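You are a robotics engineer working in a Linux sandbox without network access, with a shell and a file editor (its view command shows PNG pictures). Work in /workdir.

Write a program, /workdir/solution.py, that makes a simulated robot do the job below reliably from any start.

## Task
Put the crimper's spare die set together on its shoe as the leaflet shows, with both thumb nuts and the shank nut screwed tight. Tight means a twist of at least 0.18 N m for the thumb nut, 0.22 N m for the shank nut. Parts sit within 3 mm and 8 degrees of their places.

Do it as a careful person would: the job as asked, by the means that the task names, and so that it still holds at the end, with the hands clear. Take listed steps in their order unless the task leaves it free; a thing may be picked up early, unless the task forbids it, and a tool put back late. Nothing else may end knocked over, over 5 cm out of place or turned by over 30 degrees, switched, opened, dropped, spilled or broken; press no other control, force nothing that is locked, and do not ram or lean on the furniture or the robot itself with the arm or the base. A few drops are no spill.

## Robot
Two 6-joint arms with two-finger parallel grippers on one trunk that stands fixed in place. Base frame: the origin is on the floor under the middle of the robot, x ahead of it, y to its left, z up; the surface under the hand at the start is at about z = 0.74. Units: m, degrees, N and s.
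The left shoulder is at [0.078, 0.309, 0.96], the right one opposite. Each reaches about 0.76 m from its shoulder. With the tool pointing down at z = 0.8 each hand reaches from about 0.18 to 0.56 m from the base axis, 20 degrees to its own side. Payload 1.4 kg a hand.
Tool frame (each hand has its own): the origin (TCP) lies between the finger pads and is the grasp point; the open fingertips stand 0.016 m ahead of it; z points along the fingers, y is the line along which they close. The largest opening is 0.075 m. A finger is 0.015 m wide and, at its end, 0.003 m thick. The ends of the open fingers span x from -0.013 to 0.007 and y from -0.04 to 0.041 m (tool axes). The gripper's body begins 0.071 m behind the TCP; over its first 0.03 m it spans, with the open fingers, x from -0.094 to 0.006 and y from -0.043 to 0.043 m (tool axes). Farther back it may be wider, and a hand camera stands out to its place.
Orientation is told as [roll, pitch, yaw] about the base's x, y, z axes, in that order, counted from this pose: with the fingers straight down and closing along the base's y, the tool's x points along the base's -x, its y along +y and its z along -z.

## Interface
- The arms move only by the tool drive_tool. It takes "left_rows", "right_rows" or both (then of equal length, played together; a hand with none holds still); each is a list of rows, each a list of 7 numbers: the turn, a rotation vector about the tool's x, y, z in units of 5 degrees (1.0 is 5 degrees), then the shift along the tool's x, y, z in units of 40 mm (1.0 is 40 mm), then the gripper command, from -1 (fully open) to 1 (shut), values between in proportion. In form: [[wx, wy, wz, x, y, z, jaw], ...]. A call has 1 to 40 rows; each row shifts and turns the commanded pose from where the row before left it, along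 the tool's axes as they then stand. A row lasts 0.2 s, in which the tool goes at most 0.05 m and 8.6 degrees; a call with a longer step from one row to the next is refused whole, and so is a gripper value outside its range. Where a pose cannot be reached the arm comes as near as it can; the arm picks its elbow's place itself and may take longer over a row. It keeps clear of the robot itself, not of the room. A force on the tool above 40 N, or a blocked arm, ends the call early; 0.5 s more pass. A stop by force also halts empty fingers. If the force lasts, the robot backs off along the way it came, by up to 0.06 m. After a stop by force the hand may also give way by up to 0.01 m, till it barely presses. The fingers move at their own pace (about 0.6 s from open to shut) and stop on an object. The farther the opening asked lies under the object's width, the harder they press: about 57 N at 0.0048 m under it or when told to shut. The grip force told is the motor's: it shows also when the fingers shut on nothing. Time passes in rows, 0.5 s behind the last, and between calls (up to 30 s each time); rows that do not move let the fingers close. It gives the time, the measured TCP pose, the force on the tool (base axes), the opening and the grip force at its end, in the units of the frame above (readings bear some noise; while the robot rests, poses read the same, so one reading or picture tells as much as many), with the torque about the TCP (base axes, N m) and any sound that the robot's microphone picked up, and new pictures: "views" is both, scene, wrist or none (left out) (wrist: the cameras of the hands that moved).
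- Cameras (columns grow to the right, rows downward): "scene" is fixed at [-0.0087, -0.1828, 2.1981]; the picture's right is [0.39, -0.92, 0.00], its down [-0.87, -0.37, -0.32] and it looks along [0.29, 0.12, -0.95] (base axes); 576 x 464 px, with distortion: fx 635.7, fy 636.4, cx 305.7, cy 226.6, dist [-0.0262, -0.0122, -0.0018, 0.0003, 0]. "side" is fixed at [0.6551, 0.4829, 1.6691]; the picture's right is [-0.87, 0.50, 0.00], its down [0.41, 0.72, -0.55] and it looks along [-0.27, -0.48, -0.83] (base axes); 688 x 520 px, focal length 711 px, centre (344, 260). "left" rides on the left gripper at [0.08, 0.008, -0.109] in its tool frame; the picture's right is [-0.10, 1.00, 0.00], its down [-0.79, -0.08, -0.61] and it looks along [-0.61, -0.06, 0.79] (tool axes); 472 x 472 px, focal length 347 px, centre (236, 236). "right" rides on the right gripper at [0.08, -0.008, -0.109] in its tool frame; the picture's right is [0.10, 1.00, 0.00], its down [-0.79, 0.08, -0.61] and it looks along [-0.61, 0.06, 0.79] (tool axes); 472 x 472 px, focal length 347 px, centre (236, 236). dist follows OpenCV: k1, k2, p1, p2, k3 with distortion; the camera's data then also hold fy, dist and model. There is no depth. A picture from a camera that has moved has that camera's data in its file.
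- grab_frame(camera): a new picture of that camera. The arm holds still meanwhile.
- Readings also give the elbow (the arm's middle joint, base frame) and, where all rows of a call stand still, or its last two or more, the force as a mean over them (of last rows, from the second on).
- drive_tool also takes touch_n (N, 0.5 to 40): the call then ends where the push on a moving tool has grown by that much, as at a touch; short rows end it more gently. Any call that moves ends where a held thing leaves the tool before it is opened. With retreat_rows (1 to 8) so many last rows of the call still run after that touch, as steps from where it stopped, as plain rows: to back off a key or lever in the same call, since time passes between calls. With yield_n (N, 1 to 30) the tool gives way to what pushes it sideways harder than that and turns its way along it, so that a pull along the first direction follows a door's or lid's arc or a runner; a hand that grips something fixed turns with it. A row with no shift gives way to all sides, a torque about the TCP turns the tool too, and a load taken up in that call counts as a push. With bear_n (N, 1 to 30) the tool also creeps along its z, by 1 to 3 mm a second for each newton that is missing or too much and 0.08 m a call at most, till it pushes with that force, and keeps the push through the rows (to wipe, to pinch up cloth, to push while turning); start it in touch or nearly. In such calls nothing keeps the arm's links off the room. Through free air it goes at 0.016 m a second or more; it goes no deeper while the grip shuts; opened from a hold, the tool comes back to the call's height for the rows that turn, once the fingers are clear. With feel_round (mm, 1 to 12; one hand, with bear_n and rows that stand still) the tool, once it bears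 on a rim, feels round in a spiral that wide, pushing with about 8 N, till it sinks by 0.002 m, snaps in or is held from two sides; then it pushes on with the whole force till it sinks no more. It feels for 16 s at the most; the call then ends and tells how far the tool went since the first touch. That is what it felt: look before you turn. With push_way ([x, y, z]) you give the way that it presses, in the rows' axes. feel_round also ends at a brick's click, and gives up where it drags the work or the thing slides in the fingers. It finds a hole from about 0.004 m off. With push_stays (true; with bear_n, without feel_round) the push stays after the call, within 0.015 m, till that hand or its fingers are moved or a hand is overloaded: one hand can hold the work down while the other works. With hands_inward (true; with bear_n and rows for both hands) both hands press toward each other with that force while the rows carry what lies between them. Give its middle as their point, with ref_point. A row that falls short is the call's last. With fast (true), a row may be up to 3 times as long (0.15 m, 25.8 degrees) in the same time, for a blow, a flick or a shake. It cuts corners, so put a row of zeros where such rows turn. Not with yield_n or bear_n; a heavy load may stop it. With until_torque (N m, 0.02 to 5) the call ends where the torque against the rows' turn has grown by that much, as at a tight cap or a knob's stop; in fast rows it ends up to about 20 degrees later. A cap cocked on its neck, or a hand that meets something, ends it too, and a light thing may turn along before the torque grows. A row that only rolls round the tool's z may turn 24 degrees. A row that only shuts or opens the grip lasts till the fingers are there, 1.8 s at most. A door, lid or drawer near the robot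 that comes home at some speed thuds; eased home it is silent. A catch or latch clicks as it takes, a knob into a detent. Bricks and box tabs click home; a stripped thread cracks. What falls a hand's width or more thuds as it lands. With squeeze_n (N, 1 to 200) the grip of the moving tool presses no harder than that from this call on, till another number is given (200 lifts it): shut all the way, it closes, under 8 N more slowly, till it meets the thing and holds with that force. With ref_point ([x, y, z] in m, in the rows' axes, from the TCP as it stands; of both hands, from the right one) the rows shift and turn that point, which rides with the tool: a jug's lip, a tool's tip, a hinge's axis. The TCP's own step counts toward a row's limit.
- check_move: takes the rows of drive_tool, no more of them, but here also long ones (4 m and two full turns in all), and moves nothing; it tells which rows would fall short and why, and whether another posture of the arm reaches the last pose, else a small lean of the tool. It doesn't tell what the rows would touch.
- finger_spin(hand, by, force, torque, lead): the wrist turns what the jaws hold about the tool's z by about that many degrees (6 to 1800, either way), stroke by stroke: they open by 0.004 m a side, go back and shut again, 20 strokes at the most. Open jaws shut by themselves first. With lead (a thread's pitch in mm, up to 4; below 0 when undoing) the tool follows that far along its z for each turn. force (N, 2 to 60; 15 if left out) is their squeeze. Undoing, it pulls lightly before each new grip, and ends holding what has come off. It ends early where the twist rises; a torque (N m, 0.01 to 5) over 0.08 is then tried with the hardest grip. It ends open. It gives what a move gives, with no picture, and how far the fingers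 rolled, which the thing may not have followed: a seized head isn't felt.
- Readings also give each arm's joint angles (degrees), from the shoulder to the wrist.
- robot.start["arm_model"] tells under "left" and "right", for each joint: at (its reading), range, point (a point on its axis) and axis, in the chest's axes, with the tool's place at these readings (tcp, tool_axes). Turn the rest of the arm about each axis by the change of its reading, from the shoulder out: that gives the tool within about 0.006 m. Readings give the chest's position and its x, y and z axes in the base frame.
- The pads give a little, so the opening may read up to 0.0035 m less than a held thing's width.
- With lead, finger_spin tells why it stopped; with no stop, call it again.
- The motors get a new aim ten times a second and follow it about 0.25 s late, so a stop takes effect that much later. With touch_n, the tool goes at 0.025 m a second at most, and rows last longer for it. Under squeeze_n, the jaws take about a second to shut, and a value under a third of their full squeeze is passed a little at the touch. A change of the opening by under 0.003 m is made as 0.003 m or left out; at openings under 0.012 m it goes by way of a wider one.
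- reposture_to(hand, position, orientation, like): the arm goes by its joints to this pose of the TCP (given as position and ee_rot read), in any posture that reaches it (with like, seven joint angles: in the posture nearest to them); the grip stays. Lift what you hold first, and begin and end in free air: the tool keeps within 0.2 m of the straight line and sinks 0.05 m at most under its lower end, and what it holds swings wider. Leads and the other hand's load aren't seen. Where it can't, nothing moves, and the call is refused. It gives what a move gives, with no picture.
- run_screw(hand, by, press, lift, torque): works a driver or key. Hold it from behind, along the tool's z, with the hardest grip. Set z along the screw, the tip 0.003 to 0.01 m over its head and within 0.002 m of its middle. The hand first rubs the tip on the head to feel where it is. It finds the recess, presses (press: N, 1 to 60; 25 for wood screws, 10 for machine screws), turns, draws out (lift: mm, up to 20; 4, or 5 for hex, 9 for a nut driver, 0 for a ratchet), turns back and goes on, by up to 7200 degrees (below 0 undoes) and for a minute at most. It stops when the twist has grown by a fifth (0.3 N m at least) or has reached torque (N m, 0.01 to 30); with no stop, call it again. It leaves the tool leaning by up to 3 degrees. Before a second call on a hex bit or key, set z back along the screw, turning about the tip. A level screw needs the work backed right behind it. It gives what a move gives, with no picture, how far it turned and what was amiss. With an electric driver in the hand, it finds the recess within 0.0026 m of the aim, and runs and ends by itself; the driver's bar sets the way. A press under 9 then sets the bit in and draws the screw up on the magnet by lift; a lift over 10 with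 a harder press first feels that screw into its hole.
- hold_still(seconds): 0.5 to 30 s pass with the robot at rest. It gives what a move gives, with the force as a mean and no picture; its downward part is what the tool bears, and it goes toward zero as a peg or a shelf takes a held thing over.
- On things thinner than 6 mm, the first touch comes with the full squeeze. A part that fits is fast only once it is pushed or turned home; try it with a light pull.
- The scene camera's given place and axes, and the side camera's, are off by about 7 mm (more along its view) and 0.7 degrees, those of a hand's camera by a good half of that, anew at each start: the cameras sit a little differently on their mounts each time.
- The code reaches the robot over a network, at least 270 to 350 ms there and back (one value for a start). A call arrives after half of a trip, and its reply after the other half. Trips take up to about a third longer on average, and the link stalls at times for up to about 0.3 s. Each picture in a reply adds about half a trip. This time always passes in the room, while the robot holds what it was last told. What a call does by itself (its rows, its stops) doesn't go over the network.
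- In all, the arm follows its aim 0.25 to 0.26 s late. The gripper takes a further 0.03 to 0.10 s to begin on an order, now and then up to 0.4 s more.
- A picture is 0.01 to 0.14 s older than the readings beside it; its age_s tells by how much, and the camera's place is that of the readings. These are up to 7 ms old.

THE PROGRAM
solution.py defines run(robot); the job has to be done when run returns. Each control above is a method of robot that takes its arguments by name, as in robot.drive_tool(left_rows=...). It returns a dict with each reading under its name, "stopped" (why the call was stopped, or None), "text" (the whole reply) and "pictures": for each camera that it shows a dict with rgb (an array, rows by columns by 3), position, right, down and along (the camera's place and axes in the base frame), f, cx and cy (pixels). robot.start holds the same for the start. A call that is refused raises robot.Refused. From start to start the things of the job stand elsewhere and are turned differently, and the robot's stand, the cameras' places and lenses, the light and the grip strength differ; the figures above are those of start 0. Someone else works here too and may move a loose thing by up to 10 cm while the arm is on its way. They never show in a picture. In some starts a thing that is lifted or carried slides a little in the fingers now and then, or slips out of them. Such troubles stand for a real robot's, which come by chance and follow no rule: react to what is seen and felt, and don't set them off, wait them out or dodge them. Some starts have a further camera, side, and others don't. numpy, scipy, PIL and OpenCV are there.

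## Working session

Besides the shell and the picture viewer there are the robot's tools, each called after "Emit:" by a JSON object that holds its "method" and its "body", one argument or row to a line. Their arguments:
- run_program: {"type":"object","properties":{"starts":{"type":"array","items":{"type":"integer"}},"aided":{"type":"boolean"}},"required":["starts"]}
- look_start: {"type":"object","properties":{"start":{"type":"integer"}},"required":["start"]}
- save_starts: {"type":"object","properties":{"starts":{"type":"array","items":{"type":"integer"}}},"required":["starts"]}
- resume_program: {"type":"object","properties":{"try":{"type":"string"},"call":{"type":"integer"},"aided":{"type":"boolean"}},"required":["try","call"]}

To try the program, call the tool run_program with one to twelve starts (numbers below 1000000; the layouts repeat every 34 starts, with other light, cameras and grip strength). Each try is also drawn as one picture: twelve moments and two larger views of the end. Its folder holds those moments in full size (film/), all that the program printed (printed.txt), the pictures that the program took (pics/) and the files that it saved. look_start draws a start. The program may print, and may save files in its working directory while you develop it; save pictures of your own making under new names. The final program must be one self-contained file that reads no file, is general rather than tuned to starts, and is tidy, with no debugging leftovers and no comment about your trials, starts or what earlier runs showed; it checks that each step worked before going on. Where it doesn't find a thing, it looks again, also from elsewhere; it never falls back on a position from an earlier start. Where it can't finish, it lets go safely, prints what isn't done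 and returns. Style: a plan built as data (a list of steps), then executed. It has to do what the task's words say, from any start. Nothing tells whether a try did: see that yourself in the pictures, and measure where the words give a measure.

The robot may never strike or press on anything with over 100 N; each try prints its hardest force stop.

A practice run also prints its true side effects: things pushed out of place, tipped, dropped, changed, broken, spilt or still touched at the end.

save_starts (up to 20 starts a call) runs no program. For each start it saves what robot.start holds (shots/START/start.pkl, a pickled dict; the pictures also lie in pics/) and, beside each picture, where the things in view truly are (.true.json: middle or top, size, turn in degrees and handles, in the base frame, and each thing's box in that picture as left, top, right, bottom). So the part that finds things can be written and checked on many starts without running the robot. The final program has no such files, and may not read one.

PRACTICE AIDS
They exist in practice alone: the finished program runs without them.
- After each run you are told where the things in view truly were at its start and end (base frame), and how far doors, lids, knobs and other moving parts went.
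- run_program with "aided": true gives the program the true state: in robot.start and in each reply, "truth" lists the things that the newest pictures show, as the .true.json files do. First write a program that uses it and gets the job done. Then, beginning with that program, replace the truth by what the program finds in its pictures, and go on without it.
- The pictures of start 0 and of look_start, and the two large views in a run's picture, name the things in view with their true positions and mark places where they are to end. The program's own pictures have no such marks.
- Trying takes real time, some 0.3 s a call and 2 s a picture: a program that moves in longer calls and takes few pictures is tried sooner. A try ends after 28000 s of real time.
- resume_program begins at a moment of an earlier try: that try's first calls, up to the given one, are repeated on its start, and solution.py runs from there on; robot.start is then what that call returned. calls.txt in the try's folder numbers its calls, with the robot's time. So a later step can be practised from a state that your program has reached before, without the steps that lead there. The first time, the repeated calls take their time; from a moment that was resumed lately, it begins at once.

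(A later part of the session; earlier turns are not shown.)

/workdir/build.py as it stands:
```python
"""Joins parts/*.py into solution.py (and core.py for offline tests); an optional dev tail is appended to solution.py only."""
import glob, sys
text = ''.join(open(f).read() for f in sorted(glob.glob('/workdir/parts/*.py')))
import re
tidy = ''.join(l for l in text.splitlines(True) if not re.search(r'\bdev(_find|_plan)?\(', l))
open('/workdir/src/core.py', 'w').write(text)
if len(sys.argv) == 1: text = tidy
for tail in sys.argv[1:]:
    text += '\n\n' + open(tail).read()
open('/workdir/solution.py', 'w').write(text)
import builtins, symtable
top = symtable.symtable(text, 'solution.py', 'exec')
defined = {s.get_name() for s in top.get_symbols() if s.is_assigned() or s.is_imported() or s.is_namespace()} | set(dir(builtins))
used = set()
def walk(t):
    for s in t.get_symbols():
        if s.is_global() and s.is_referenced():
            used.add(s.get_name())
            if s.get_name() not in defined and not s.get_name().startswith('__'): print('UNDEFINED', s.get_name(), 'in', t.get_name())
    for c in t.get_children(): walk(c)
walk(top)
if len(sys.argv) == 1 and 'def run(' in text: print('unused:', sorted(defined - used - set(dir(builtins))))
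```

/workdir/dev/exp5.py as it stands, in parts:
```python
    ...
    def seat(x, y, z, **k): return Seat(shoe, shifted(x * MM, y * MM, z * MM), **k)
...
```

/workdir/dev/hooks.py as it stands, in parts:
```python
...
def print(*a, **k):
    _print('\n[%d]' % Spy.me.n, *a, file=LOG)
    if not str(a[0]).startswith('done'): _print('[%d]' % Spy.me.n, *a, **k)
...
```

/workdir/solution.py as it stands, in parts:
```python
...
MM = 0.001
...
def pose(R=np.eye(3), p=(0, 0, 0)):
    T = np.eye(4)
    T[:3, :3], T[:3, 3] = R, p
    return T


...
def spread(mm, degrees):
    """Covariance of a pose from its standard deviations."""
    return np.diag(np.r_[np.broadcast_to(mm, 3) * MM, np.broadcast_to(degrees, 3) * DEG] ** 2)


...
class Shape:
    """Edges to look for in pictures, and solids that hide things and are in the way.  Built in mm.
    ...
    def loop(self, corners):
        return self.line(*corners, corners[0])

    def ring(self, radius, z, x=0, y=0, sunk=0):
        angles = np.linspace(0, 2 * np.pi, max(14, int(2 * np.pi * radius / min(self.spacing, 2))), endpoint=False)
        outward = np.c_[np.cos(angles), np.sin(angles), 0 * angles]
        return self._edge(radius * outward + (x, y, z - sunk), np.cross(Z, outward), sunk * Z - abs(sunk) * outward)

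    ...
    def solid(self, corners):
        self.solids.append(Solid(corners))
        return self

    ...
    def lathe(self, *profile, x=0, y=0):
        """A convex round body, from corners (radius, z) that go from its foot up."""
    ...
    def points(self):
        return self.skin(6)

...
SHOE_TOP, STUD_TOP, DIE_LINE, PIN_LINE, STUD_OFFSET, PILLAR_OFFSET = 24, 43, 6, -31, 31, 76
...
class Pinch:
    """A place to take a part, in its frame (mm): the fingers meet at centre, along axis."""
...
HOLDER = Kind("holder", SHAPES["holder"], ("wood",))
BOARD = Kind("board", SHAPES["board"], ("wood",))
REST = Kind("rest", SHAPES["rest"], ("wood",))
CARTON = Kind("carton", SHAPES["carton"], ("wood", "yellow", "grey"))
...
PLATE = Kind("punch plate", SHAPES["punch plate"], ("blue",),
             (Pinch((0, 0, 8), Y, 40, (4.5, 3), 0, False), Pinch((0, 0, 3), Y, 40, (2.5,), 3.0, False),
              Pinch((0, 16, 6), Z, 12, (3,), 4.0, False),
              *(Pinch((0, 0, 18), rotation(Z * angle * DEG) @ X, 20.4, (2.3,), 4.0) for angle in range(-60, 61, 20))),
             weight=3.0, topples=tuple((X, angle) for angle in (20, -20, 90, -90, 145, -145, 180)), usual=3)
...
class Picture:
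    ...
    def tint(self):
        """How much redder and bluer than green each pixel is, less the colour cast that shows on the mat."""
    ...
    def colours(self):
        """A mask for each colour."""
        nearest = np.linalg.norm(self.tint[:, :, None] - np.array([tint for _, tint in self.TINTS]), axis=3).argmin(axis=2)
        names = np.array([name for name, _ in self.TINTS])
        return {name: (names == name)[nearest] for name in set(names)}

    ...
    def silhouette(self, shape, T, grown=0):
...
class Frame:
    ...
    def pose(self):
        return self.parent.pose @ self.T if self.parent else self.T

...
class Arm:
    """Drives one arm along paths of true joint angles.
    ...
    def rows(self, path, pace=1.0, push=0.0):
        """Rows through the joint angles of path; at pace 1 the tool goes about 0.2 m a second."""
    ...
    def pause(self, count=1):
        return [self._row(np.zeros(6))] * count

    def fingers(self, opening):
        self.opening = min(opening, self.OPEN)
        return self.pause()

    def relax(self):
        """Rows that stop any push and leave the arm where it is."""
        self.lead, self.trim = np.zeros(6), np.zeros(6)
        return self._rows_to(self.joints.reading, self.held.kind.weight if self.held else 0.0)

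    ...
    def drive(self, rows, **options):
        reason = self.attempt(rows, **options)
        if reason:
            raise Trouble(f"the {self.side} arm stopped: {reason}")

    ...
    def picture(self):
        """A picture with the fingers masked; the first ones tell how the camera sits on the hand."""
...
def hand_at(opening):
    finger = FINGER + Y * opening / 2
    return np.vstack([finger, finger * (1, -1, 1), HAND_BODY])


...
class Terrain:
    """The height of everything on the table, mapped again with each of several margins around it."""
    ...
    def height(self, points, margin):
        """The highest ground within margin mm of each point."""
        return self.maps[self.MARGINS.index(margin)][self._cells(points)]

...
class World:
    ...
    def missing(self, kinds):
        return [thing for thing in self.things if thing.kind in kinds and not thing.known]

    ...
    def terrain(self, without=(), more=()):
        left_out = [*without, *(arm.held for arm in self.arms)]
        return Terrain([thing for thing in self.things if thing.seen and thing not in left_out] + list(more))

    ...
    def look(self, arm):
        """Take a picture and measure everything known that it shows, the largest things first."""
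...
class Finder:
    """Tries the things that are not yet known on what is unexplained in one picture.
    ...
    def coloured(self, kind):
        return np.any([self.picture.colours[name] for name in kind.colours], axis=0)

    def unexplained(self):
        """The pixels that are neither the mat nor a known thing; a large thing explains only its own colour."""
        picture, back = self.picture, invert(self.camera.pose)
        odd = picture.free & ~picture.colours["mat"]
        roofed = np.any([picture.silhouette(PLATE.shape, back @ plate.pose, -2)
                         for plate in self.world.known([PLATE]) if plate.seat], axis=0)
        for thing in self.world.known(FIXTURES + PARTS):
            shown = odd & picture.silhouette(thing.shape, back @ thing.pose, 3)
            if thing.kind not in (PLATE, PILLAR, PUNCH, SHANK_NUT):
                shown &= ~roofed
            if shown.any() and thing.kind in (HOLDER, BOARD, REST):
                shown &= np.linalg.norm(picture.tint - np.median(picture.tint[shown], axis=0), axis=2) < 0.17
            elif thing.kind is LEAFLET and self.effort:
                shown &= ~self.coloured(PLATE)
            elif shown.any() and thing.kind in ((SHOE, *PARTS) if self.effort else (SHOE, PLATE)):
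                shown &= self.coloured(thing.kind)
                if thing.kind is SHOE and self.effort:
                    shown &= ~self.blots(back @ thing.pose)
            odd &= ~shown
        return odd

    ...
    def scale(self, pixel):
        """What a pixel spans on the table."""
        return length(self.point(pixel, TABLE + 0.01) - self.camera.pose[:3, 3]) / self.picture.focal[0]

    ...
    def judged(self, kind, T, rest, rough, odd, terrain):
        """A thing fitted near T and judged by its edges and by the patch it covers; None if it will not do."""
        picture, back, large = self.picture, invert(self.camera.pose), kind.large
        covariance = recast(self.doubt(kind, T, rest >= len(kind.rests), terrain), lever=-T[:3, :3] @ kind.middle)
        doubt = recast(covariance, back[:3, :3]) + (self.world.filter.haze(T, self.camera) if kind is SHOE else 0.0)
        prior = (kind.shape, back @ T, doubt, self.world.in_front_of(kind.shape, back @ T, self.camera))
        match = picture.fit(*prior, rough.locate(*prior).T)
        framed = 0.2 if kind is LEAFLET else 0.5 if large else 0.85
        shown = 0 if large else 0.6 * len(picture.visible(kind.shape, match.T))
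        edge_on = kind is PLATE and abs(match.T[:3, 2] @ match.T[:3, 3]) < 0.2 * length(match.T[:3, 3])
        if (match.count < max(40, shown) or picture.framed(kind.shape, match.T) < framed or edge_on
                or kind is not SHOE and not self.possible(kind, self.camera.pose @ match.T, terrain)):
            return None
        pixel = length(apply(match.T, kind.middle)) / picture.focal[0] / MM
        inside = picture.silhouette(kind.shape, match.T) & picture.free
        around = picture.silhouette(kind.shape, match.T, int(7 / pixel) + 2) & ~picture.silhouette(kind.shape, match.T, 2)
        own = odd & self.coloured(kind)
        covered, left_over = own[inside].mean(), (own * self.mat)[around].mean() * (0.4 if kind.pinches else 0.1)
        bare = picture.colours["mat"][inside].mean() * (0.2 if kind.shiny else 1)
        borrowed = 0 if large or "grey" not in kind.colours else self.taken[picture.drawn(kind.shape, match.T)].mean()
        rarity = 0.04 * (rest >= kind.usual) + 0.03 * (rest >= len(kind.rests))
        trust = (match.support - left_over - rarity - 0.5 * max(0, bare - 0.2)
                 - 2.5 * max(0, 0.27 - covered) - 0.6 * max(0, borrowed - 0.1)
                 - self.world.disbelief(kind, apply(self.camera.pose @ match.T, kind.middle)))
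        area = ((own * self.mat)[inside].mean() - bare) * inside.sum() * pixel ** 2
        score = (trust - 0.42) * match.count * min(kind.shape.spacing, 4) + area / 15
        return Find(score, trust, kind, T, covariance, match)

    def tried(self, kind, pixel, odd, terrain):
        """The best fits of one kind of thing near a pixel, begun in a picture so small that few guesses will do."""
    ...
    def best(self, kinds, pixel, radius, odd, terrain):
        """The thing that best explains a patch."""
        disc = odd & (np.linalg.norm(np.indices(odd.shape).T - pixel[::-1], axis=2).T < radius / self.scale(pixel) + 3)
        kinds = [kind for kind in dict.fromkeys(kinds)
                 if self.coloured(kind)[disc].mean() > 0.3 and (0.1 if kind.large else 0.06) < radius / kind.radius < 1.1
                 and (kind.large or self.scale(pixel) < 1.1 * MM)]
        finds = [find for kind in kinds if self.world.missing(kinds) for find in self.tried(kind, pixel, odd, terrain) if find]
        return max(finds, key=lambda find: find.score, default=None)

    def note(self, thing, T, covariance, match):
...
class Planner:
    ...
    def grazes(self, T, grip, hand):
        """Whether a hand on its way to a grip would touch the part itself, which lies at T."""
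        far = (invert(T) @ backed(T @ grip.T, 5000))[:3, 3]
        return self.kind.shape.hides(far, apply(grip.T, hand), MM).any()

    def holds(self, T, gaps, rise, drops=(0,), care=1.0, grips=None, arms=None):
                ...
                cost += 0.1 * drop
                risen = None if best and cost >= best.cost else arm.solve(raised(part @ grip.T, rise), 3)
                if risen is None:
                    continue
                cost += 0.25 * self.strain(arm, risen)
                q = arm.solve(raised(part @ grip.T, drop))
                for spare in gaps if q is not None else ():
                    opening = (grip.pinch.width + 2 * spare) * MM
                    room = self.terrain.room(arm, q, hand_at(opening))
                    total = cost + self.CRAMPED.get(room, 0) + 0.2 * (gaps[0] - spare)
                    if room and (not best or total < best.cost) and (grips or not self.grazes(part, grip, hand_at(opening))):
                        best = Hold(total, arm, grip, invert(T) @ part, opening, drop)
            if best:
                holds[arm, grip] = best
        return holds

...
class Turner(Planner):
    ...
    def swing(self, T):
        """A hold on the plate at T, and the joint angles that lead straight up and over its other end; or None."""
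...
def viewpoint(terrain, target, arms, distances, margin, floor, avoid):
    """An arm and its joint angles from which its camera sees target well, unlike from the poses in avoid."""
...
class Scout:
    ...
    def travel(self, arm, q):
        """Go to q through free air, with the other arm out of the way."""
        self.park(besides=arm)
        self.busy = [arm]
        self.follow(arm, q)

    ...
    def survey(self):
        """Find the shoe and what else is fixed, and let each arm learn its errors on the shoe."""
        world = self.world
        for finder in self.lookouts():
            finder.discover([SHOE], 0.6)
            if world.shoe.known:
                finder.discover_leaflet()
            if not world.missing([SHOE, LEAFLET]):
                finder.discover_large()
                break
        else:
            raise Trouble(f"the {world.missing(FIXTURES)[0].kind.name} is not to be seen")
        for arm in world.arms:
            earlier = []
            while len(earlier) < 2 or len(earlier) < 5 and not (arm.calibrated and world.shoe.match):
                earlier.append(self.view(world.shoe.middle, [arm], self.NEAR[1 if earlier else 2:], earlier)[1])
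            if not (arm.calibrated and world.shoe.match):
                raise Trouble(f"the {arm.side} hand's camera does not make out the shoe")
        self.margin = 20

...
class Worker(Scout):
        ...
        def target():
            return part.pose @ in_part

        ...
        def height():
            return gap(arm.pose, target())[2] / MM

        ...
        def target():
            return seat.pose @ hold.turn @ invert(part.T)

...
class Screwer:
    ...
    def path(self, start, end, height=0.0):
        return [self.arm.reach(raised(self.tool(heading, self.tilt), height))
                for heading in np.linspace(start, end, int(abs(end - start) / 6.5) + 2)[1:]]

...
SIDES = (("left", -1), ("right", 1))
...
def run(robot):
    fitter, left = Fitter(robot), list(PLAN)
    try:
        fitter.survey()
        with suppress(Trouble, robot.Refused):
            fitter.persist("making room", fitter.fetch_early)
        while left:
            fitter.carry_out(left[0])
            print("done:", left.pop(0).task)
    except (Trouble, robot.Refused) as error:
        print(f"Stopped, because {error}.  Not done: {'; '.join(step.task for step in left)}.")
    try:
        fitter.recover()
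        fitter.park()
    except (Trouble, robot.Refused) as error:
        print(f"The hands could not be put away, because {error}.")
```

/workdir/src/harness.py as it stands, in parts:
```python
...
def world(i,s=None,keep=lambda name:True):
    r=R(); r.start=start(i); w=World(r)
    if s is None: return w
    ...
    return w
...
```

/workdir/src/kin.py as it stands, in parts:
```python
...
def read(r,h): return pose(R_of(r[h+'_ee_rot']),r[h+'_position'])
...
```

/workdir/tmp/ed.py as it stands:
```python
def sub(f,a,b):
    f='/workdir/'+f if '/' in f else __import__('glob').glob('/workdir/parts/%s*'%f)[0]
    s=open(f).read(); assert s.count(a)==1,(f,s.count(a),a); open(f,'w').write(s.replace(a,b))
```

```bash
cd /workdir && cat parts/20_shapes.py parts/40_estimate.py; python build.py; awk 'length>125{print FILENAME": "FNR": "length}' solution.py; awk 'length>120' solution.py | wc -l; wc -l solution.py; grep -n "#" solution.py
```

```text
# ------------------------------------------------------------------ shapes

class Solid:
    """A convex body."""

    def __init__(self, corners):
        self.corners = np.array(corners, float) * MM
        hull = ConvexHull(self.corners)
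        self.planes, self.triangles = np.unique(hull.equations.round(7), axis=0), self.corners[hull.simplices]

    def skin(self, spacing):
        """Points all over the surface, about spacing mm apart."""
        points = []
        for triangle in self.triangles:
            steps = int(np.linalg.norm(triangle - np.roll(triangle, 1, axis=0), axis=1).max() / MM / spacing * 2) + 1
            shares = [(i, j, steps - i - j) for i in range(steps + 1) for j in range(steps + 1 - i)]
            points.append(np.array(shares) @ triangle / steps)
        points = np.vstack(points)
        return np.vstack([self.corners, points[np.unique(np.round(points / MM / spacing), axis=0, return_index=True)[1]]])

    def contains(self, points, depth=0.0):
        return (points @ self.planes[:, :3].T + self.planes[:, 3] < -depth).all(axis=1)

    def crossed(self, eye, points, grown):
        """Which sight lines from eye to points pass through the body."""
        room = grown - self.planes[:, :3] @ eye - self.planes[:, 3]
        rate = (points - eye) @ self.planes[:, :3].T + 1e-12
        reach = room / rate
        enters = np.where(rate < 0, reach, 0).max(axis=1)
        leaves = np.where(rate > 0, reach, 1).min(axis=1)
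        return enters < np.minimum(leaves, 1)


class Shape:
    """Edges to look for in pictures, and solids that hide things and are in the way.  Built in mm.

    Clarity is the share of the edges that can be expected to show, roughness how far the true ones stray from them.
    """

    def __init__(self, spacing, clarity=1.0, roughness=0.0):
        self.spacing, self.clarity, self.roughness = spacing, clarity, roughness
        self.edges, self.flanks, self.solids = [], [], []
        self.samples = np.zeros((0, 10))

    def _edge(self, points, tangents, facing=0.0):
        """An edge that is sunk into the solid shows only from the side that its slope is facing."""
        number = np.full(len(points), len(self.edges))
        self.edges.append(points)
        self.samples = np.vstack([self.samples, np.c_[points * MM, tangents + 0 * points, number, facing + 0 * points]])
        return self

    def line(self, *corners, facing=0.0):
        for a, b in zip(np.array(corners[:-1], float), np.array(corners[1:], float)):
            count = max(2, round(length(b - a) / self.spacing))
            self._edge(a + np.outer((np.arange(count) + 0.5) / count, b - a), (b - a) / length(b - a), facing)
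        return self

    def loop(self, corners):
        return self.line(*corners, corners[0])

    def ring(self, radius, z, x=0, y=0, sunk=0):
        angles = np.linspace(0, 2 * np.pi, max(14, int(2 * np.pi * radius / min(self.spacing, 2))), endpoint=False)
        outward = np.c_[np.cos(angles), np.sin(angles), 0 * angles]
        return self._edge(radius * outward + (x, y, z - sunk), np.cross(Z, outward), sunk * Z - abs(sunk) * outward)

    def hole(self, radius, chamfer, z, x=0, y=0):
        """Both rims of a hole's mouth; the chamfer is negative in a face that looks down."""
        return self.ring(radius + abs(chamfer), z, x, y).ring(radius, z, x, y, chamfer)

    def solid(self, corners):
        self.solids.append(Solid(corners))
        return self

    def block(self, xs, ys, zs):
        return self.solid(list(itertools.product(xs, ys, zs)))

    def box(self, xs, ys, zs):
        corners = [(xs[0], ys[0]), (xs[1], ys[0]), (xs[1], ys[1]), (xs[0], ys[1])]
        for z in zs:
            self.loop([(x, y, z) for x, y in corners])
        for x, y in corners:
            self.line((x, y, zs[0]), (x, y, zs[1]))
        return self.block(xs, ys, zs)

    def round_solid(self, profile, x=0, y=0):
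        angles = np.linspace(0, 2 * np.pi, 24, endpoint=False)
        return self.solid([(x + radius * np.cos(a), y + radius * np.sin(a), z) for a in angles for radius, z in profile])

    def lathe(self, *profile, x=0, y=0):
        """A convex round body, from corners (radius, z) that go from its foot up."""
        for radius, z in profile:
            self.ring(radius, z, x, y)
        for (radius, low), (other, high) in zip(profile, profile[1:]):
            if radius == other:
                heights = np.arange(low + 0.5, high, min(self.spacing, 2))
                self.flanks.append((np.array([x, y]) * MM, radius * MM, heights * MM))
        return self.round_solid(profile, x, y)

    @cached_property
    def corners(self):
        return np.vstack([solid.corners for solid in self.solids])

    @cached_property
    def points(self):
        return self.skin(6)

    def skin(self, spacing):
        return np.vstack([solid.skin(spacing) for solid in self.solids])

    def contains(self, points, depth=0.0):
        return np.any([solid.contains(points, depth) for solid in self.solids], axis=0)

    def hides(self, eye, points, grown):
        hidden = np.zeros(len(points), bool)
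        for solid in self.solids:
            hidden |= solid.crossed(eye, points, grown)
        return hidden

    def outline(self, eye):
        """Rows of point, tangent and edge number, for the edges that show from eye."""
        rows = [self.samples]
        for centre, radius, heights in self.flanks:
            towards = eye[:2] - centre
            half = np.arccos(min(1.0, radius / length(towards)))
            for sign in (-1, 1):
                angle = np.arctan2(towards[1], towards[0]) + sign * half
                x, y = centre + radius * np.array([np.cos(angle), np.sin(angle)])
                rows.append([(x, y, z, 0, 0, 1, len(self.edges) + len(rows), 0, 0, 0) for z in heights])
        rows = np.vstack(rows)
        faced = ((eye - rows[:, :3]) * rows[:, 7:]).sum(axis=1) >= 0
        return rows[faced & ~self.hides(eye, rows[:, :3] + rows[:, 7:] * MM, -0.12 * MM)]


def shoe_shape():
    shape = Shape(3).box((-100, 100), (-46, 46), (0, SHOE_TOP)).hole(4.3, 1, SHOE_TOP, 0, PIN_LINE)
    corners = np.array([(-1, -1, 0), (1, -1, 0), (1, 1, 0), (-1, 1, 0), (-1, -1, 0)])
    shape.line(*(corners * (21.4, 19.4, 0) + (0, DIE_LINE, SHOE_TOP)))
    for ends in np.stack([corners[:-1], corners[1:]], axis=1):
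        shape.line(*(ends * (20.4, 18.4, 0) + (0, DIE_LINE, SHOE_TOP - 1)), facing=Z - ends.mean(axis=0))
    for sign in (-1, 1):
        shape.hole(8.15, 1, SHOE_TOP, sign * PILLAR_OFFSET, DIE_LINE)
        shape.lathe((3, SHOE_TOP), (3, STUD_TOP - 1), (2, STUD_TOP), x=sign * STUD_OFFSET, y=DIE_LINE)
        shape.block((sign * 100, sign * 122), (-11, 11), (0, 11))
    return shape


def block_shape():
    half = [(20, 0), (20, 5.6), (12, 5.6), (12, 23), (3.7, 23), (3.7, 18)]
    profile = half + [(-x, z) for x, z in half[::-1]]
    shape = Shape(1.8).block((-20, 20), (-18, 18), (0, 5.6)).block((-12, 12), (-18, 18), (0, 18))
    for sign in (-1, 1):
        shape.loop([(x, sign * 18, z) for x, z in profile]).block((sign * 3.7, sign * 12), (-18, 18), (0, 23))
    for x, z in profile:
        shape.line((x, -18, z), (x, 18, z))
    return shape


def plate_shape():
    shape = Shape(3).box((-96, 96), (-20, 20), (0, 12)).lathe((10.1, 12), (10.1, 20)).hole(5.3, 0.9, 20).ring(5.3, 0)
    for x in (-PILLAR_OFFSET, PILLAR_OFFSET):
        shape.hole(8.5, 0.5, 12, x).hole(8.5, -0.5, 0, x)
    return shape


def rest_shape():
    shape = Shape(3, 0.9).box((-70, 70), (-12, 12), (0, 6))
    return shape.box((-52, -36), (-28, 28), (0, 14)).box((36, 52), (-28, 28), (0, 14))


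def leaflet_shape():
    """The leaflet on its stand, with a little to spare at each end."""
    face = [(-210, 0, 2), (210, 0, 2), (210, 148, 265), (-210, 148, 265)]
    return Shape(6).loop(face).solid([(x, y, z) for x in (-214, 214) for y, z in ((0, 0), (0, 2), (148, 265), (190, 0))])


def fingers_shape(width):
    """The fingers in the tool's frame at this opening, as the hand's camera sees them."""
    shape = Shape(2.5).block((-20, 9), (-90, 90), (-100, -55))
    for sign in (-1, 1):
        face = width / MM / 2 + 0.7
        inner = [(x, sign * face, z) for x, z in ((-9.5, 12.3), (-16.8, 6), (-28.5, -12), (-41, -32))]
        outer = [(7, sign * (face + y), z) for y, z in ((1.8, 13.3), (5.8, -10), (14.3, -32))]
        root = [(7, sign * face, -58), (7, sign * (face + 32), -58), (-70, sign * face, -58)]
        shape.line(*inner).line((7, sign * face, 13.3), *outer)
        shape.solid(inner[:3] + outer[:2] + [(7, sign * face, 13.3), (7, sign * face, -12)])
        shape.solid(inner[2:] + outer[1:] + [(7, sign * face, -10)] + root)
    return shape


SHOE_TOP, STUD_TOP, DIE_LINE, PIN_LINE, STUD_OFFSET, PILLAR_OFFSET = 24, 43, 6, -31, 31, 76
SHOE_FACE = Shape(9).block((-97, 97), (-43, 43), (SHOE_TOP - 1, SHOE_TOP))
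LEAFLET_FACE = np.array([(x, 148 * up, 265 * up) for x in range(-195, 196, 15) for up in (0.05, 0.2, 0.5, 0.9)]) * MM
LEAFLET_FOOT = np.array([(x, -15, 0) for x in range(-195, 196, 15)]
                        + [(x, 0.56 * z, z) for x in (-225, 225) for z in range(0, 141, 20)]) * MM
SHAPES = {
    "shoe": shoe_shape(),
    "leaflet": leaflet_shape(),
    "holder": Shape(4).box((-75, 75), (-65, 65), (0, 28)),
    "board": Shape(4).box((-105, 105), (-75, 75), (0, 8)),
    "rest": rest_shape(),
    "carton": Shape(5).box((-70, 70), (-50, 50), (0, 60)),
    "die block": block_shape(),
    "clamp": Shape(1.5).box((-18, 18), (-14, 14), (0, 10)).hole(3.3, 0.8, 10).hole(3.3, -0.8, 0),
    "thumb nut": Shape(1.5, 0.92).lathe((8, 0), (8, 4)).lathe((8, 4), (12.3, 5.5), (12.3, 13.4), (11.8, 14))
                                 .ring(3.6, 0).ring(3.2, 14),
    "stop pin": Shape(1, 0.95).lathe((2.8, 0), (4, 1.2), (4, 13)).lathe((7, 13), (7, 26), (6.1, 27)),
    "pillar": Shape(2).lathe((6, 0), (8, 2.5), (8, 90.5), (6, 93)),
    "spring": Shape(1.5, 0.93, roughness=1.5).lathe((12.8, 2), (12.8, 43)).ring(9, 2).ring(9, 43),
    "punch plate": plate_shape(),
    "punch": Shape(1.2, 0.82).lathe((2.8, 0), (2.8, 10)).lathe((2.8, 10), (4.9, 14), (4.9, 37))
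                       .lathe((8, 37), (8, 46.2), (7.2, 47)),
    "shank nut": Shape(1.5, 0.86).lathe((15.8, 0), (17, 1.3), (17, 21), (15, 23)).lathe((7.9, 23), (7.9, 42), (7, 43))
                           .ring(12.8, 0),
}


# ------------------------------------------------------------------ the filter

STATES = 180


class Frame:
    """A pose relative to a parent, whose error is six of the filter's states."""

    size = 6

    def __init__(self):
        self.parent, self.T, self.states = None, np.eye(4), None

    def placed(self):
        """The pose in the base frame, and the twist that each state gives it."""
        above, J = self.parent.placed() if self.parent else (np.eye(4), np.zeros((6, STATES)))
        T, R = above @ self.T, above[:3, :3]
        J[:, self.states] = np.block([[R, skew(T[:3, 3]) @ R], [np.zeros((3, 3)), R]])
        return T, J

    @property
    def pose(self):
        return self.parent.pose @ self.T if self.parent else self.T

    def correct(self, step):
        self.T = nudge(self.T, step)


class Joints:
    """An arm's tool frame.  Each joint's reading is off by an offset, a slope, backlash and a drift."""

    size = 24
    MIDDLE = np.array([0, 30, 90, 50, 0, 0]) * DEG
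    OFFSET = np.array([1.5, 1.8, 2.2, 2.8, 2.8, 2.8]) * DEG
    SLOPE = np.array([0.025, 0.02, 0.02, 0.025, 0.025, 0.006])
    BACKLASH = np.array([0.17, 0.02, 0.0, 0.02, 0.08, 0.1]) * DEG
    DRIFT = np.array([0.12, 0.18, 0.2, 0.3, 0.3, 0.3]) * DEG
    DRIFT_TRAVEL = 60 * DEG
    PRIOR = np.diag(np.r_[OFFSET, SLOPE, np.full(6, 0.08 * DEG), DRIFT] ** 2)

    def __init__(self, side, reading):
        self.side, self.reading, self.heading, self.states = side, reading, np.zeros(6), None
        self.terms = np.array([np.zeros(6), np.zeros(6), self.BACKLASH, np.zeros(6)])

    def _weights(self, q, heading):
        drift = np.exp(-length(q - self.reading) / self.DRIFT_TRAVEL)
        return np.array([np.ones(6), q - self.MIDDLE, -heading, np.full(6, drift)])

    def true(self, reading, heading):
        """The true angles at this reading, with the joints last moved the ways of heading."""
        return reading + (self._weights(reading, heading) * self.terms).sum(axis=0)

    def reading_for(self, q, heading=np.zeros(6)):
        rough = q - self.terms[0] - self.terms[1] * (q - self.MIDDLE)
        return rough + q - self.true(rough, heading)

    @property
    def q(self):
        return self.true(self.reading, self.heading)

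    @property
    def pose(self):
        return forward(self.side, self.q)

    def placed(self):
        T, points, axes = chain(self.side, self.q)
        J = np.zeros((6, STATES))
        J[:, self.states] = (np.tile(np.c_[np.cross(points, axes), axes].T, 4)
                             * self._weights(self.reading, self.heading).ravel())
        return T, J

    def correct(self, step):
        self.terms += step.reshape(4, 6)


class Filter:
    """A Kalman filter over the errors of all frames."""

    def __init__(self):
        self.frames, self.P = [], np.zeros((STATES, STATES))

    def add(self, frame, covariance=0.0):
        first = sum(other.size for other in self.frames)
        frame.states = slice(first, first + frame.size)
        self.P[frame.states, frame.states] = covariance
        self.frames.append(frame)
        return frame

    def attach(self, frame, parent, T, covariance):
        """Start afresh on a frame, at T in its parent's frame."""
        frame.parent, frame.T = parent, T
        self.P[frame.states] = self.P[:, frame.states] = 0
        self.P[frame.states, frame.states] = covariance

    def loosen(self, frame, covariance):
        self.P[frame.states, frame.states] += covariance

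    def moved(self, joints, reading):
        """Take a new reading of an arm; the farther it went, the less is known of its drift."""
        kept = np.exp(-length(reading - joints.reading) / joints.DRIFT_TRAVEL)
        drift = slice(joints.states.stop - 6, joints.states.stop)
        joints.reading = reading
        joints.terms[3] *= kept
        self.P[drift] *= kept
        self.P[:, drift] *= kept
        self.P[drift, drift] += np.diag((1 - kept ** 2) * joints.DRIFT ** 2 + (0.04 * DEG) ** 2)

    @staticmethod
    def _relative(T, J, viewer):
        V, K = viewer.placed()
        H = J - K
        H[:3] -= skew(T[:3, 3]) @ H[3:]
        return invert(V) @ T, twice(V[:3, :3].T) @ H

    def expect(self, frame, viewer):
        """Where frame should be as seen from viewer, and the covariance of that."""
        T, H = self._relative(*frame.placed(), viewer)
        return T, H @ self.P @ H.T

    def haze(self, T, viewer):
        """The covariance with which viewer sees an exact pose of the base frame."""
        H = self._relative(T, 0.0, viewer)[1]
        return H @ self.P @ H.T

    def update(self, frame, camera, match):
        total = np.zeros(STATES)
        for _ in range(3):
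            T, H = self._relative(*frame.placed(), camera)
            gain = self.P @ H.T @ np.linalg.inv(np.eye(6) + match.information @ H @ self.P @ H.T)
            step = gain @ (match.pull + match.information @ (gap(match.T, T) + H @ total)) - total
            total += step
            for each in self.frames:
                each.correct(step[each.states])
        self.P -= gain @ match.information @ H @ self.P
        self.P = (self.P + self.P.T) / 2
unused: ['run']
solution.py: 1471: 127
solution.py: 1523: 128
solution.py: 2360: 126
24
2513 solution.py
38:# ------------------------------------------------------------------ geometry
104:# ------------------------------------------------------------------ kinematics
159:# ------------------------------------------------------------------ shapes
375:# ------------------------------------------------------------------ kinds of things
509:# ------------------------------------------------------------------ pictures
737:# ------------------------------------------------------------------ the filter
874:# ------------------------------------------------------------------ arms
1046:# ------------------------------------------------------------------ obstacles
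1146:# ------------------------------------------------------------------ the world
1287:# ------------------------------------------------------------------ finding things
1531:# ------------------------------------------------------------------ planning
1805:# ------------------------------------------------------------------ getting about
2006:# ------------------------------------------------------------------ handling
2234:# ------------------------------------------------------------------ screwing
2380:# ------------------------------------------------------------------ the job
```

```bash
cd /workdir && awk 'length>120 && $0 !~ /dev(_find|_plan)?\(/ {print FILENAME":"FNR":"length":"$0}' parts/*.py
```

```text
parts/20_shapes.py:21:122:        return np.vstack([self.corners, points[np.unique(np.round(points / MM / spacing), axis=0, return_index=True)[1]]])
parts/20_shapes.py:89:121:        return self.solid([(x + radius * np.cos(a), y + radius * np.sin(a), z) for a in angles for radius, z in profile])
parts/20_shapes.py:175:121:    return Shape(6).loop(face).solid([(x, y, z) for x in (-214, 214) for y, z in ((0, 0), (0, 2), (148, 265), (190, 0))])
parts/25_kinds.py:116:125:PIN = Kind("stop pin", SHAPES["stop pin"], ("red",), (Pinch((0, 0, 21), Y, 14, (5, 3)), Pinch((0, 0, 17), Y, 14, (3,), 5.0)),
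parts/25_kinds.py:127:125:PUNCH = Kind("punch", SHAPES["punch"], ("grey",), (Pinch((0, 0, 42), Y, 16, (4, 2)), Pinch((0, 0, 30), Y, 9.8, (2.5,), 5.0)),
parts/30_pictures.py:61:123:        nearest = np.linalg.norm(self.tint[:, :, None] - np.array([tint for _, tint in self.TINTS]), axis=3).argmin(axis=2)
parts/60_world.py:27:124:    SLIDES = (spread((0.3, 0.05, 0.3), (0.2, 0.4, 0.2)), spread((2.5, 0.1, 2.5), (1, 2, 1)), spread((6, 0.5, 6), (2, 5, 2)))
parts/60_world.py:55:123:        return sum(3 * np.exp(-np.sum(((T - U) / (0.8, 0.8, 0.8, 0.1)) ** 2)) for other, U in self.mishaps if other is arm)
parts/65_finder.py:79:121:        depth = cv2.distanceTransform(cv2.morphologyEx(odd * self.mat, cv2.MORPH_CLOSE, np.ones((3, 3))), cv2.DIST_L2, 5)
parts/65_finder.py:150:122:        around = picture.silhouette(kind.shape, match.T, int(7 / pixel) + 2) & ~picture.silhouette(kind.shape, match.T, 2)
parts/65_finder.py:185:121:                 if self.coloured(kind)[disc].mean() > 0.3 and (0.1 if kind.large else 0.06) < radius / kind.radius < 1.1
parts/65_finder.py:187:127:        finds = [find for kind in kinds if self.world.missing(kinds) for find in self.tried(kind, pixel, odd, terrain) if find]
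parts/65_finder.py:196:124:        """Try the leaflet all over the bench behind the shoe: its face has to hide the mat, and its foot to stand on it."""
parts/65_finder.py:242:128:        for kinds, trust in (((HOLDER, BOARD, CARTON), 0.7), ((HOLDER, BOARD, CARTON), 0.55), ((PLATE,), 0.6), ((REST,), 0.57)):
parts/70_planner.py:84:125:                    if room and (not best or total < best.cost) and (grips or not self.grazes(part, grip, hand_at(opening))):
parts/70_planner.py:125:121:        """The holds at free seats, away from the part; if no pick suits any, also with the part lying as it does now."""
parts/70_planner.py:191:123:                near = sum(self.terrain.height(end, margin).max() > end[:, 2].min() + 4 * MM for margin in Terrain.MARGINS)
parts/70_planner.py:253:122:        return min(filter(swings.get, swings), key=lambda seat: swings[seat][0].cost - 20 * seat.pose[0, 3], default=None)
parts/78_scout.py:36:124:        arm, q = viewpoint(self.world.terrain(), target, arms or self.world.arms, distances, self.margin, self.floor, avoid)
parts/80_worker.py:140:122:        """Press the held part down to lowest mm above target(), stirring it if it sticks above sunk; gives its height."""
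parts/85_screwing.py:115:121:        """Grip hard and turn by small steps for as long as the nut holds back; tells whether it did with that torque."""
parts/85_screwing.py:132:126:        return arm.relax() + arm.pause() + arm.fingers(self.opening) + arm.pause() + arm.rows(self.path(heading, heading, 14))
parts/90_plan.py:26:121:    *(Step(f"clamp on the {side} stud", CLAMP, SHOE, (sign * STUD_OFFSET, DIE_LINE, 24), entry=19, sunk=12, drops=(0, 8))
parts/90_plan.py:64:121:        """Whether the part is down in its seat, at most above mm too high; in doubt it is looked at from other sides."""
```

```bash
cd /workdir && python - <<'E'
import sys; sys.path.insert(0,'tmp')
from ed import sub
sub('20','''        return np.vstack([self.corners, points[np.unique(np.round(points / MM / spacing), axis=0, return_index=True)[1]]])
''','''        kept = np.unique(np.round(points / MM / spacing), axis=0, return_index=True)[1]
        return np.vstack([self.corners, points[kept]])
''')
sub('20','''self.solid([(x + radius * np.cos(a), y + radius * np.sin(a), z) for a in angles for radius, z in profile])''',
 '''self.solid([(x + r * np.cos(a), y + r * np.sin(a), z) for a in angles for r, z in profile])''')
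sub('20','''    return Shape(6).loop(face).solid([(x, y, z) for x in (-214, 214) for y, z in ((0, 0), (0, 2), (148, 265), (190, 0))])
''','''    section = ((0, 0), (0, 2), (148, 265), (190, 0))
    return Shape(6).loop(face).solid([(x, y, z) for x in (-214, 214) for y, z in section])
''')
sub('20','''    "punch": Shape(1.2, 0.82).lathe((2.8, 0), (2.8, 10)).lathe((2.8, 10), (4.9, 14), (4.9, 37))
                       .lathe''','''    "punch": Shape(1.2, 0.82).lathe((2.8, 0), (2.8, 10)).lathe((2.8, 10), (4.9, 14), (4.9, 37))
                             .lathe''')
sub('20','''                           .ring(12.8, 0),''','''                                 .ring(12.8, 0),''')
sub('25','''("red",), (Pinch((0, 0, 21)''','''("red",),
           (Pinch((0, 0, 21)''')
sub('25','''("grey",), (Pinch((0, 0, 42)''','''("grey",),
             (Pinch((0, 0, 42)''')
sub('30','''        nearest = np.linalg.norm(self.tint[:, :, None] - np.array([tint for _, tint in self.TINTS]), axis=3).argmin(axis=2)
        names = np.array([name for name, _ in self.TINTS])
''','''        names, tints = map(np.array, zip(*self.TINTS))
        nearest = np.linalg.norm(self.tint[:, :, None] - tints, axis=3).argmin(axis=2)
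''')
sub('60','''spread((2.5, 0.1, 2.5), (1, 2, 1)), spread((6''','''spread((2.5, 0.1, 2.5), (1, 2, 1)),
              spread((6''')
sub('60','''** 2)) for other, U in self.mishaps if other is arm)''','''** 2))
                   for other, U in self.mishaps if other is arm)''')
sub('65','''        depth = cv2.distanceTransform(cv2.morphologyEx(odd * self.mat, cv2.MORPH_CLOSE, np.ones((3, 3))), cv2.DIST_L2, 5)
        patches = []
''','''        closed = cv2.morphologyEx(odd * self.mat, cv2.MORPH_CLOSE, np.ones((3, 3)))
        depth, patches = cv2.distanceTransform(closed, cv2.DIST_L2, 5), []
''')
sub('65','''        inside = picture.silhouette(kind.shape, match.T) & picture.free
        around = picture.silhouette(kind.shape, match.T, int(7 / pixel) + 2) & ~picture.silhouette(kind.shape, match.T, 2)
''','''        silhouette = partial(picture.silhouette, kind.shape, match.T)
        inside, around = silhouette() & picture.free, silhouette(int(7 / pixel) + 2) & ~silhouette(2)
''')
sub('65','''        kinds = [kind for kind in dict.fromkeys(kinds)
                 if self.coloured(kind)[disc].mean() > 0.3 and (0.1 if kind.large else 0.06) < radius / kind.radius < 1.1
                 and (kind.large or self.scale(pixel) < 1.1 * MM)]
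        finds = [find for kind in kinds if self.world.missing(kinds) for find in self.tried(kind, pixel, odd, terrain) if find]
        return max(finds, key=lambda find: find.score, default=None)
''','''        kinds = [kind for kind in dict.fromkeys(kinds) if self.coloured(kind)[disc].mean() > 0.3
                 and (0.1 if kind.large else 0.06) < radius / kind.radius < 1.1
                 and (kind.large or self.scale(pixel) < 1.1 * MM)]
        if not self.world.missing(kinds):
            return None
        finds = [find for kind in kinds for find in self.tried(kind, pixel, odd, terrain) if find]
        return max(finds, key=lambda find: find.score, default=None)
''')
sub('65','''"""Try the leaflet all over the bench behind the shoe: its face has to hide the mat, and its foot to stand on it."""''',
 '''"""Try the leaflet all over the bench behind the shoe: its face has to hide the mat, its foot to stand on it."""''')
sub('65','''        for kinds, trust in (((HOLDER, BOARD, CARTON), 0.7), ((HOLDER, BOARD, CARTON), 0.55), ((PLATE,), 0.6), ((REST,), 0.57)):
''','''        boxes = (HOLDER, BOARD, CARTON)
        for kinds, trust in ((boxes, 0.7), (boxes, 0.55), ((PLATE,), 0.6), ((REST,), 0.57)):
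''')
sub('70','''                    room = self.terrain.room(arm, q, hand_at(opening))
                    total''','''                    hand = hand_at(opening)
                    room = self.terrain.room(arm, q, hand)
                    total''')
sub('70','''not self.grazes(part, grip, hand_at(opening))):''','''not self.grazes(part, grip, hand)):''')
sub('70','''"""The holds at free seats, away from the part; if no pick suits any, also with the part lying as it does now."""''',
 '''"""The holds at free seats away from the part; if no pick suits any, also with it lying as it does now."""''')
sub('70','''                near = sum(self.terrain.height(end, margin).max() > end[:, 2].min() + 4 * MM for margin in Terrain.MARGINS)
''','''                near = sum(self.terrain.height(end, margin).max() > end[:, 2].min() + 4 * MM
                           for margin in Terrain.MARGINS)
''')
sub('70','''        return min(filter(swings.get, swings), key=lambda seat: swings[seat][0].cost - 20 * seat.pose[0, 3], default=None)
''','''        costs = {seat: swing[0].cost - 20 * seat.pose[0, 3] for seat, swing in swings.items() if swing}
        return min(costs, key=costs.get, default=None)
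''')
sub('78','''        arm, q = viewpoint(self.world.terrain(), target, arms or self.world.arms, distances, self.margin, self.floor, avoid)
        self.travel(arm, q)
        if arm.opening < Arm.OPEN:
            arm.drive(arm.fingers(Arm.OPEN) + arm.pause(3))
        return Finder(self.world, self.world.look(arm), arm.camera), arm.pose
''','''        world = self.world
        arm, q = viewpoint(world.terrain(), target, arms or world.arms, distances, self.margin, self.floor, avoid)
        self.travel(arm, q)
        if arm.opening < Arm.OPEN:
            arm.drive(arm.fingers(Arm.OPEN) + arm.pause(3))
        return Finder(world, world.look(arm), arm.camera), arm.pose
''')
sub('80','''"""Press the held part down to lowest mm above target(), stirring it if it sticks above sunk; gives its height."""''',
 '''"""Press the held part down to lowest mm over target(), stirring if it sticks above sunk; gives its height."""''')
sub('85','''"""Grip hard and turn by small steps for as long as the nut holds back; tells whether it did with that torque."""''',
 '''"""Grip hard and turn by small steps while the nut holds back; tells whether it did so with that torque."""''')
sub('85','''        return arm.relax() + arm.pause() + arm.fingers(self.opening) + arm.pause() + arm.rows(self.path(heading, heading, 14))
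''','''        rows = arm.relax() + arm.pause() + arm.fingers(self.opening) + arm.pause()
        return rows + arm.rows(self.path(heading, heading, 14))
''')
sub('90','''(sign * STUD_OFFSET, DIE_LINE, 24), entry=19, sunk=12, drops=(0, 8))
      for side, sign in SIDES),''','''(sign * STUD_OFFSET, DIE_LINE, 24),
           entry=19, sunk=12, drops=(0, 8)) for side, sign in SIDES),''')
sub('90','''"""Whether the part is down in its seat, at most above mm too high; in doubt it is looked at from other sides."""''',
 '''"""Whether the part is down in its seat, at most above mm too high; in doubt it is seen from other sides."""''')
sub('90','''    except (Trouble, robot.Refused) as error:
        print(f"Stopped''','''    except Exception as error:
        print(f"Stopped''')
sub('65','''        """The pixels that are neither the mat nor a known thing; a large thing explains only its own colour."""''',
'''        """The pixels that are neither the mat nor a known thing; a large thing explains only its own colours."""''')
sub('65','''        """A thing fitted near T and judged by its edges and by the patch it covers; None if it will not do."""''',
'''        """A thing fitted near T and judged by its edges and by the patch it covers; None if it will not do.

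        The plate seen edge on will not do, as that does not tell on which side its boss is.
        """''')
E
python build.py; awk 'length>120' solution.py; python -c "import ast;ast.parse(open('solution.py').read())"; grep -n "dev\b\|dev_\|U6\|print" solution.py; python -m pyflakes solution.py 2>&1 | head; timeout 400 python tmp/fn.py 1 "punch plate" 049_412:421,538 | cut -c1-300
```

```text
unused: ['run']
2511:                print(f"{task}: {error}")
2523:            print("done:", left.pop(0).task)
2525:        print(f"Stopped, because {error}.  Not done: {'; '.join(step.task for step in left)}.")
2530:        print(f"The hands could not be put away, because {error}.")
python3.13: No module named pyflakes
049_412 421 4s *punch plate 0.74/0.78 [ 0.67  -0.019  0.759] t89
049_412 538 4s *punch plate 0.77/0.81 [ 0.67  -0.019  0.76 ] t89
```

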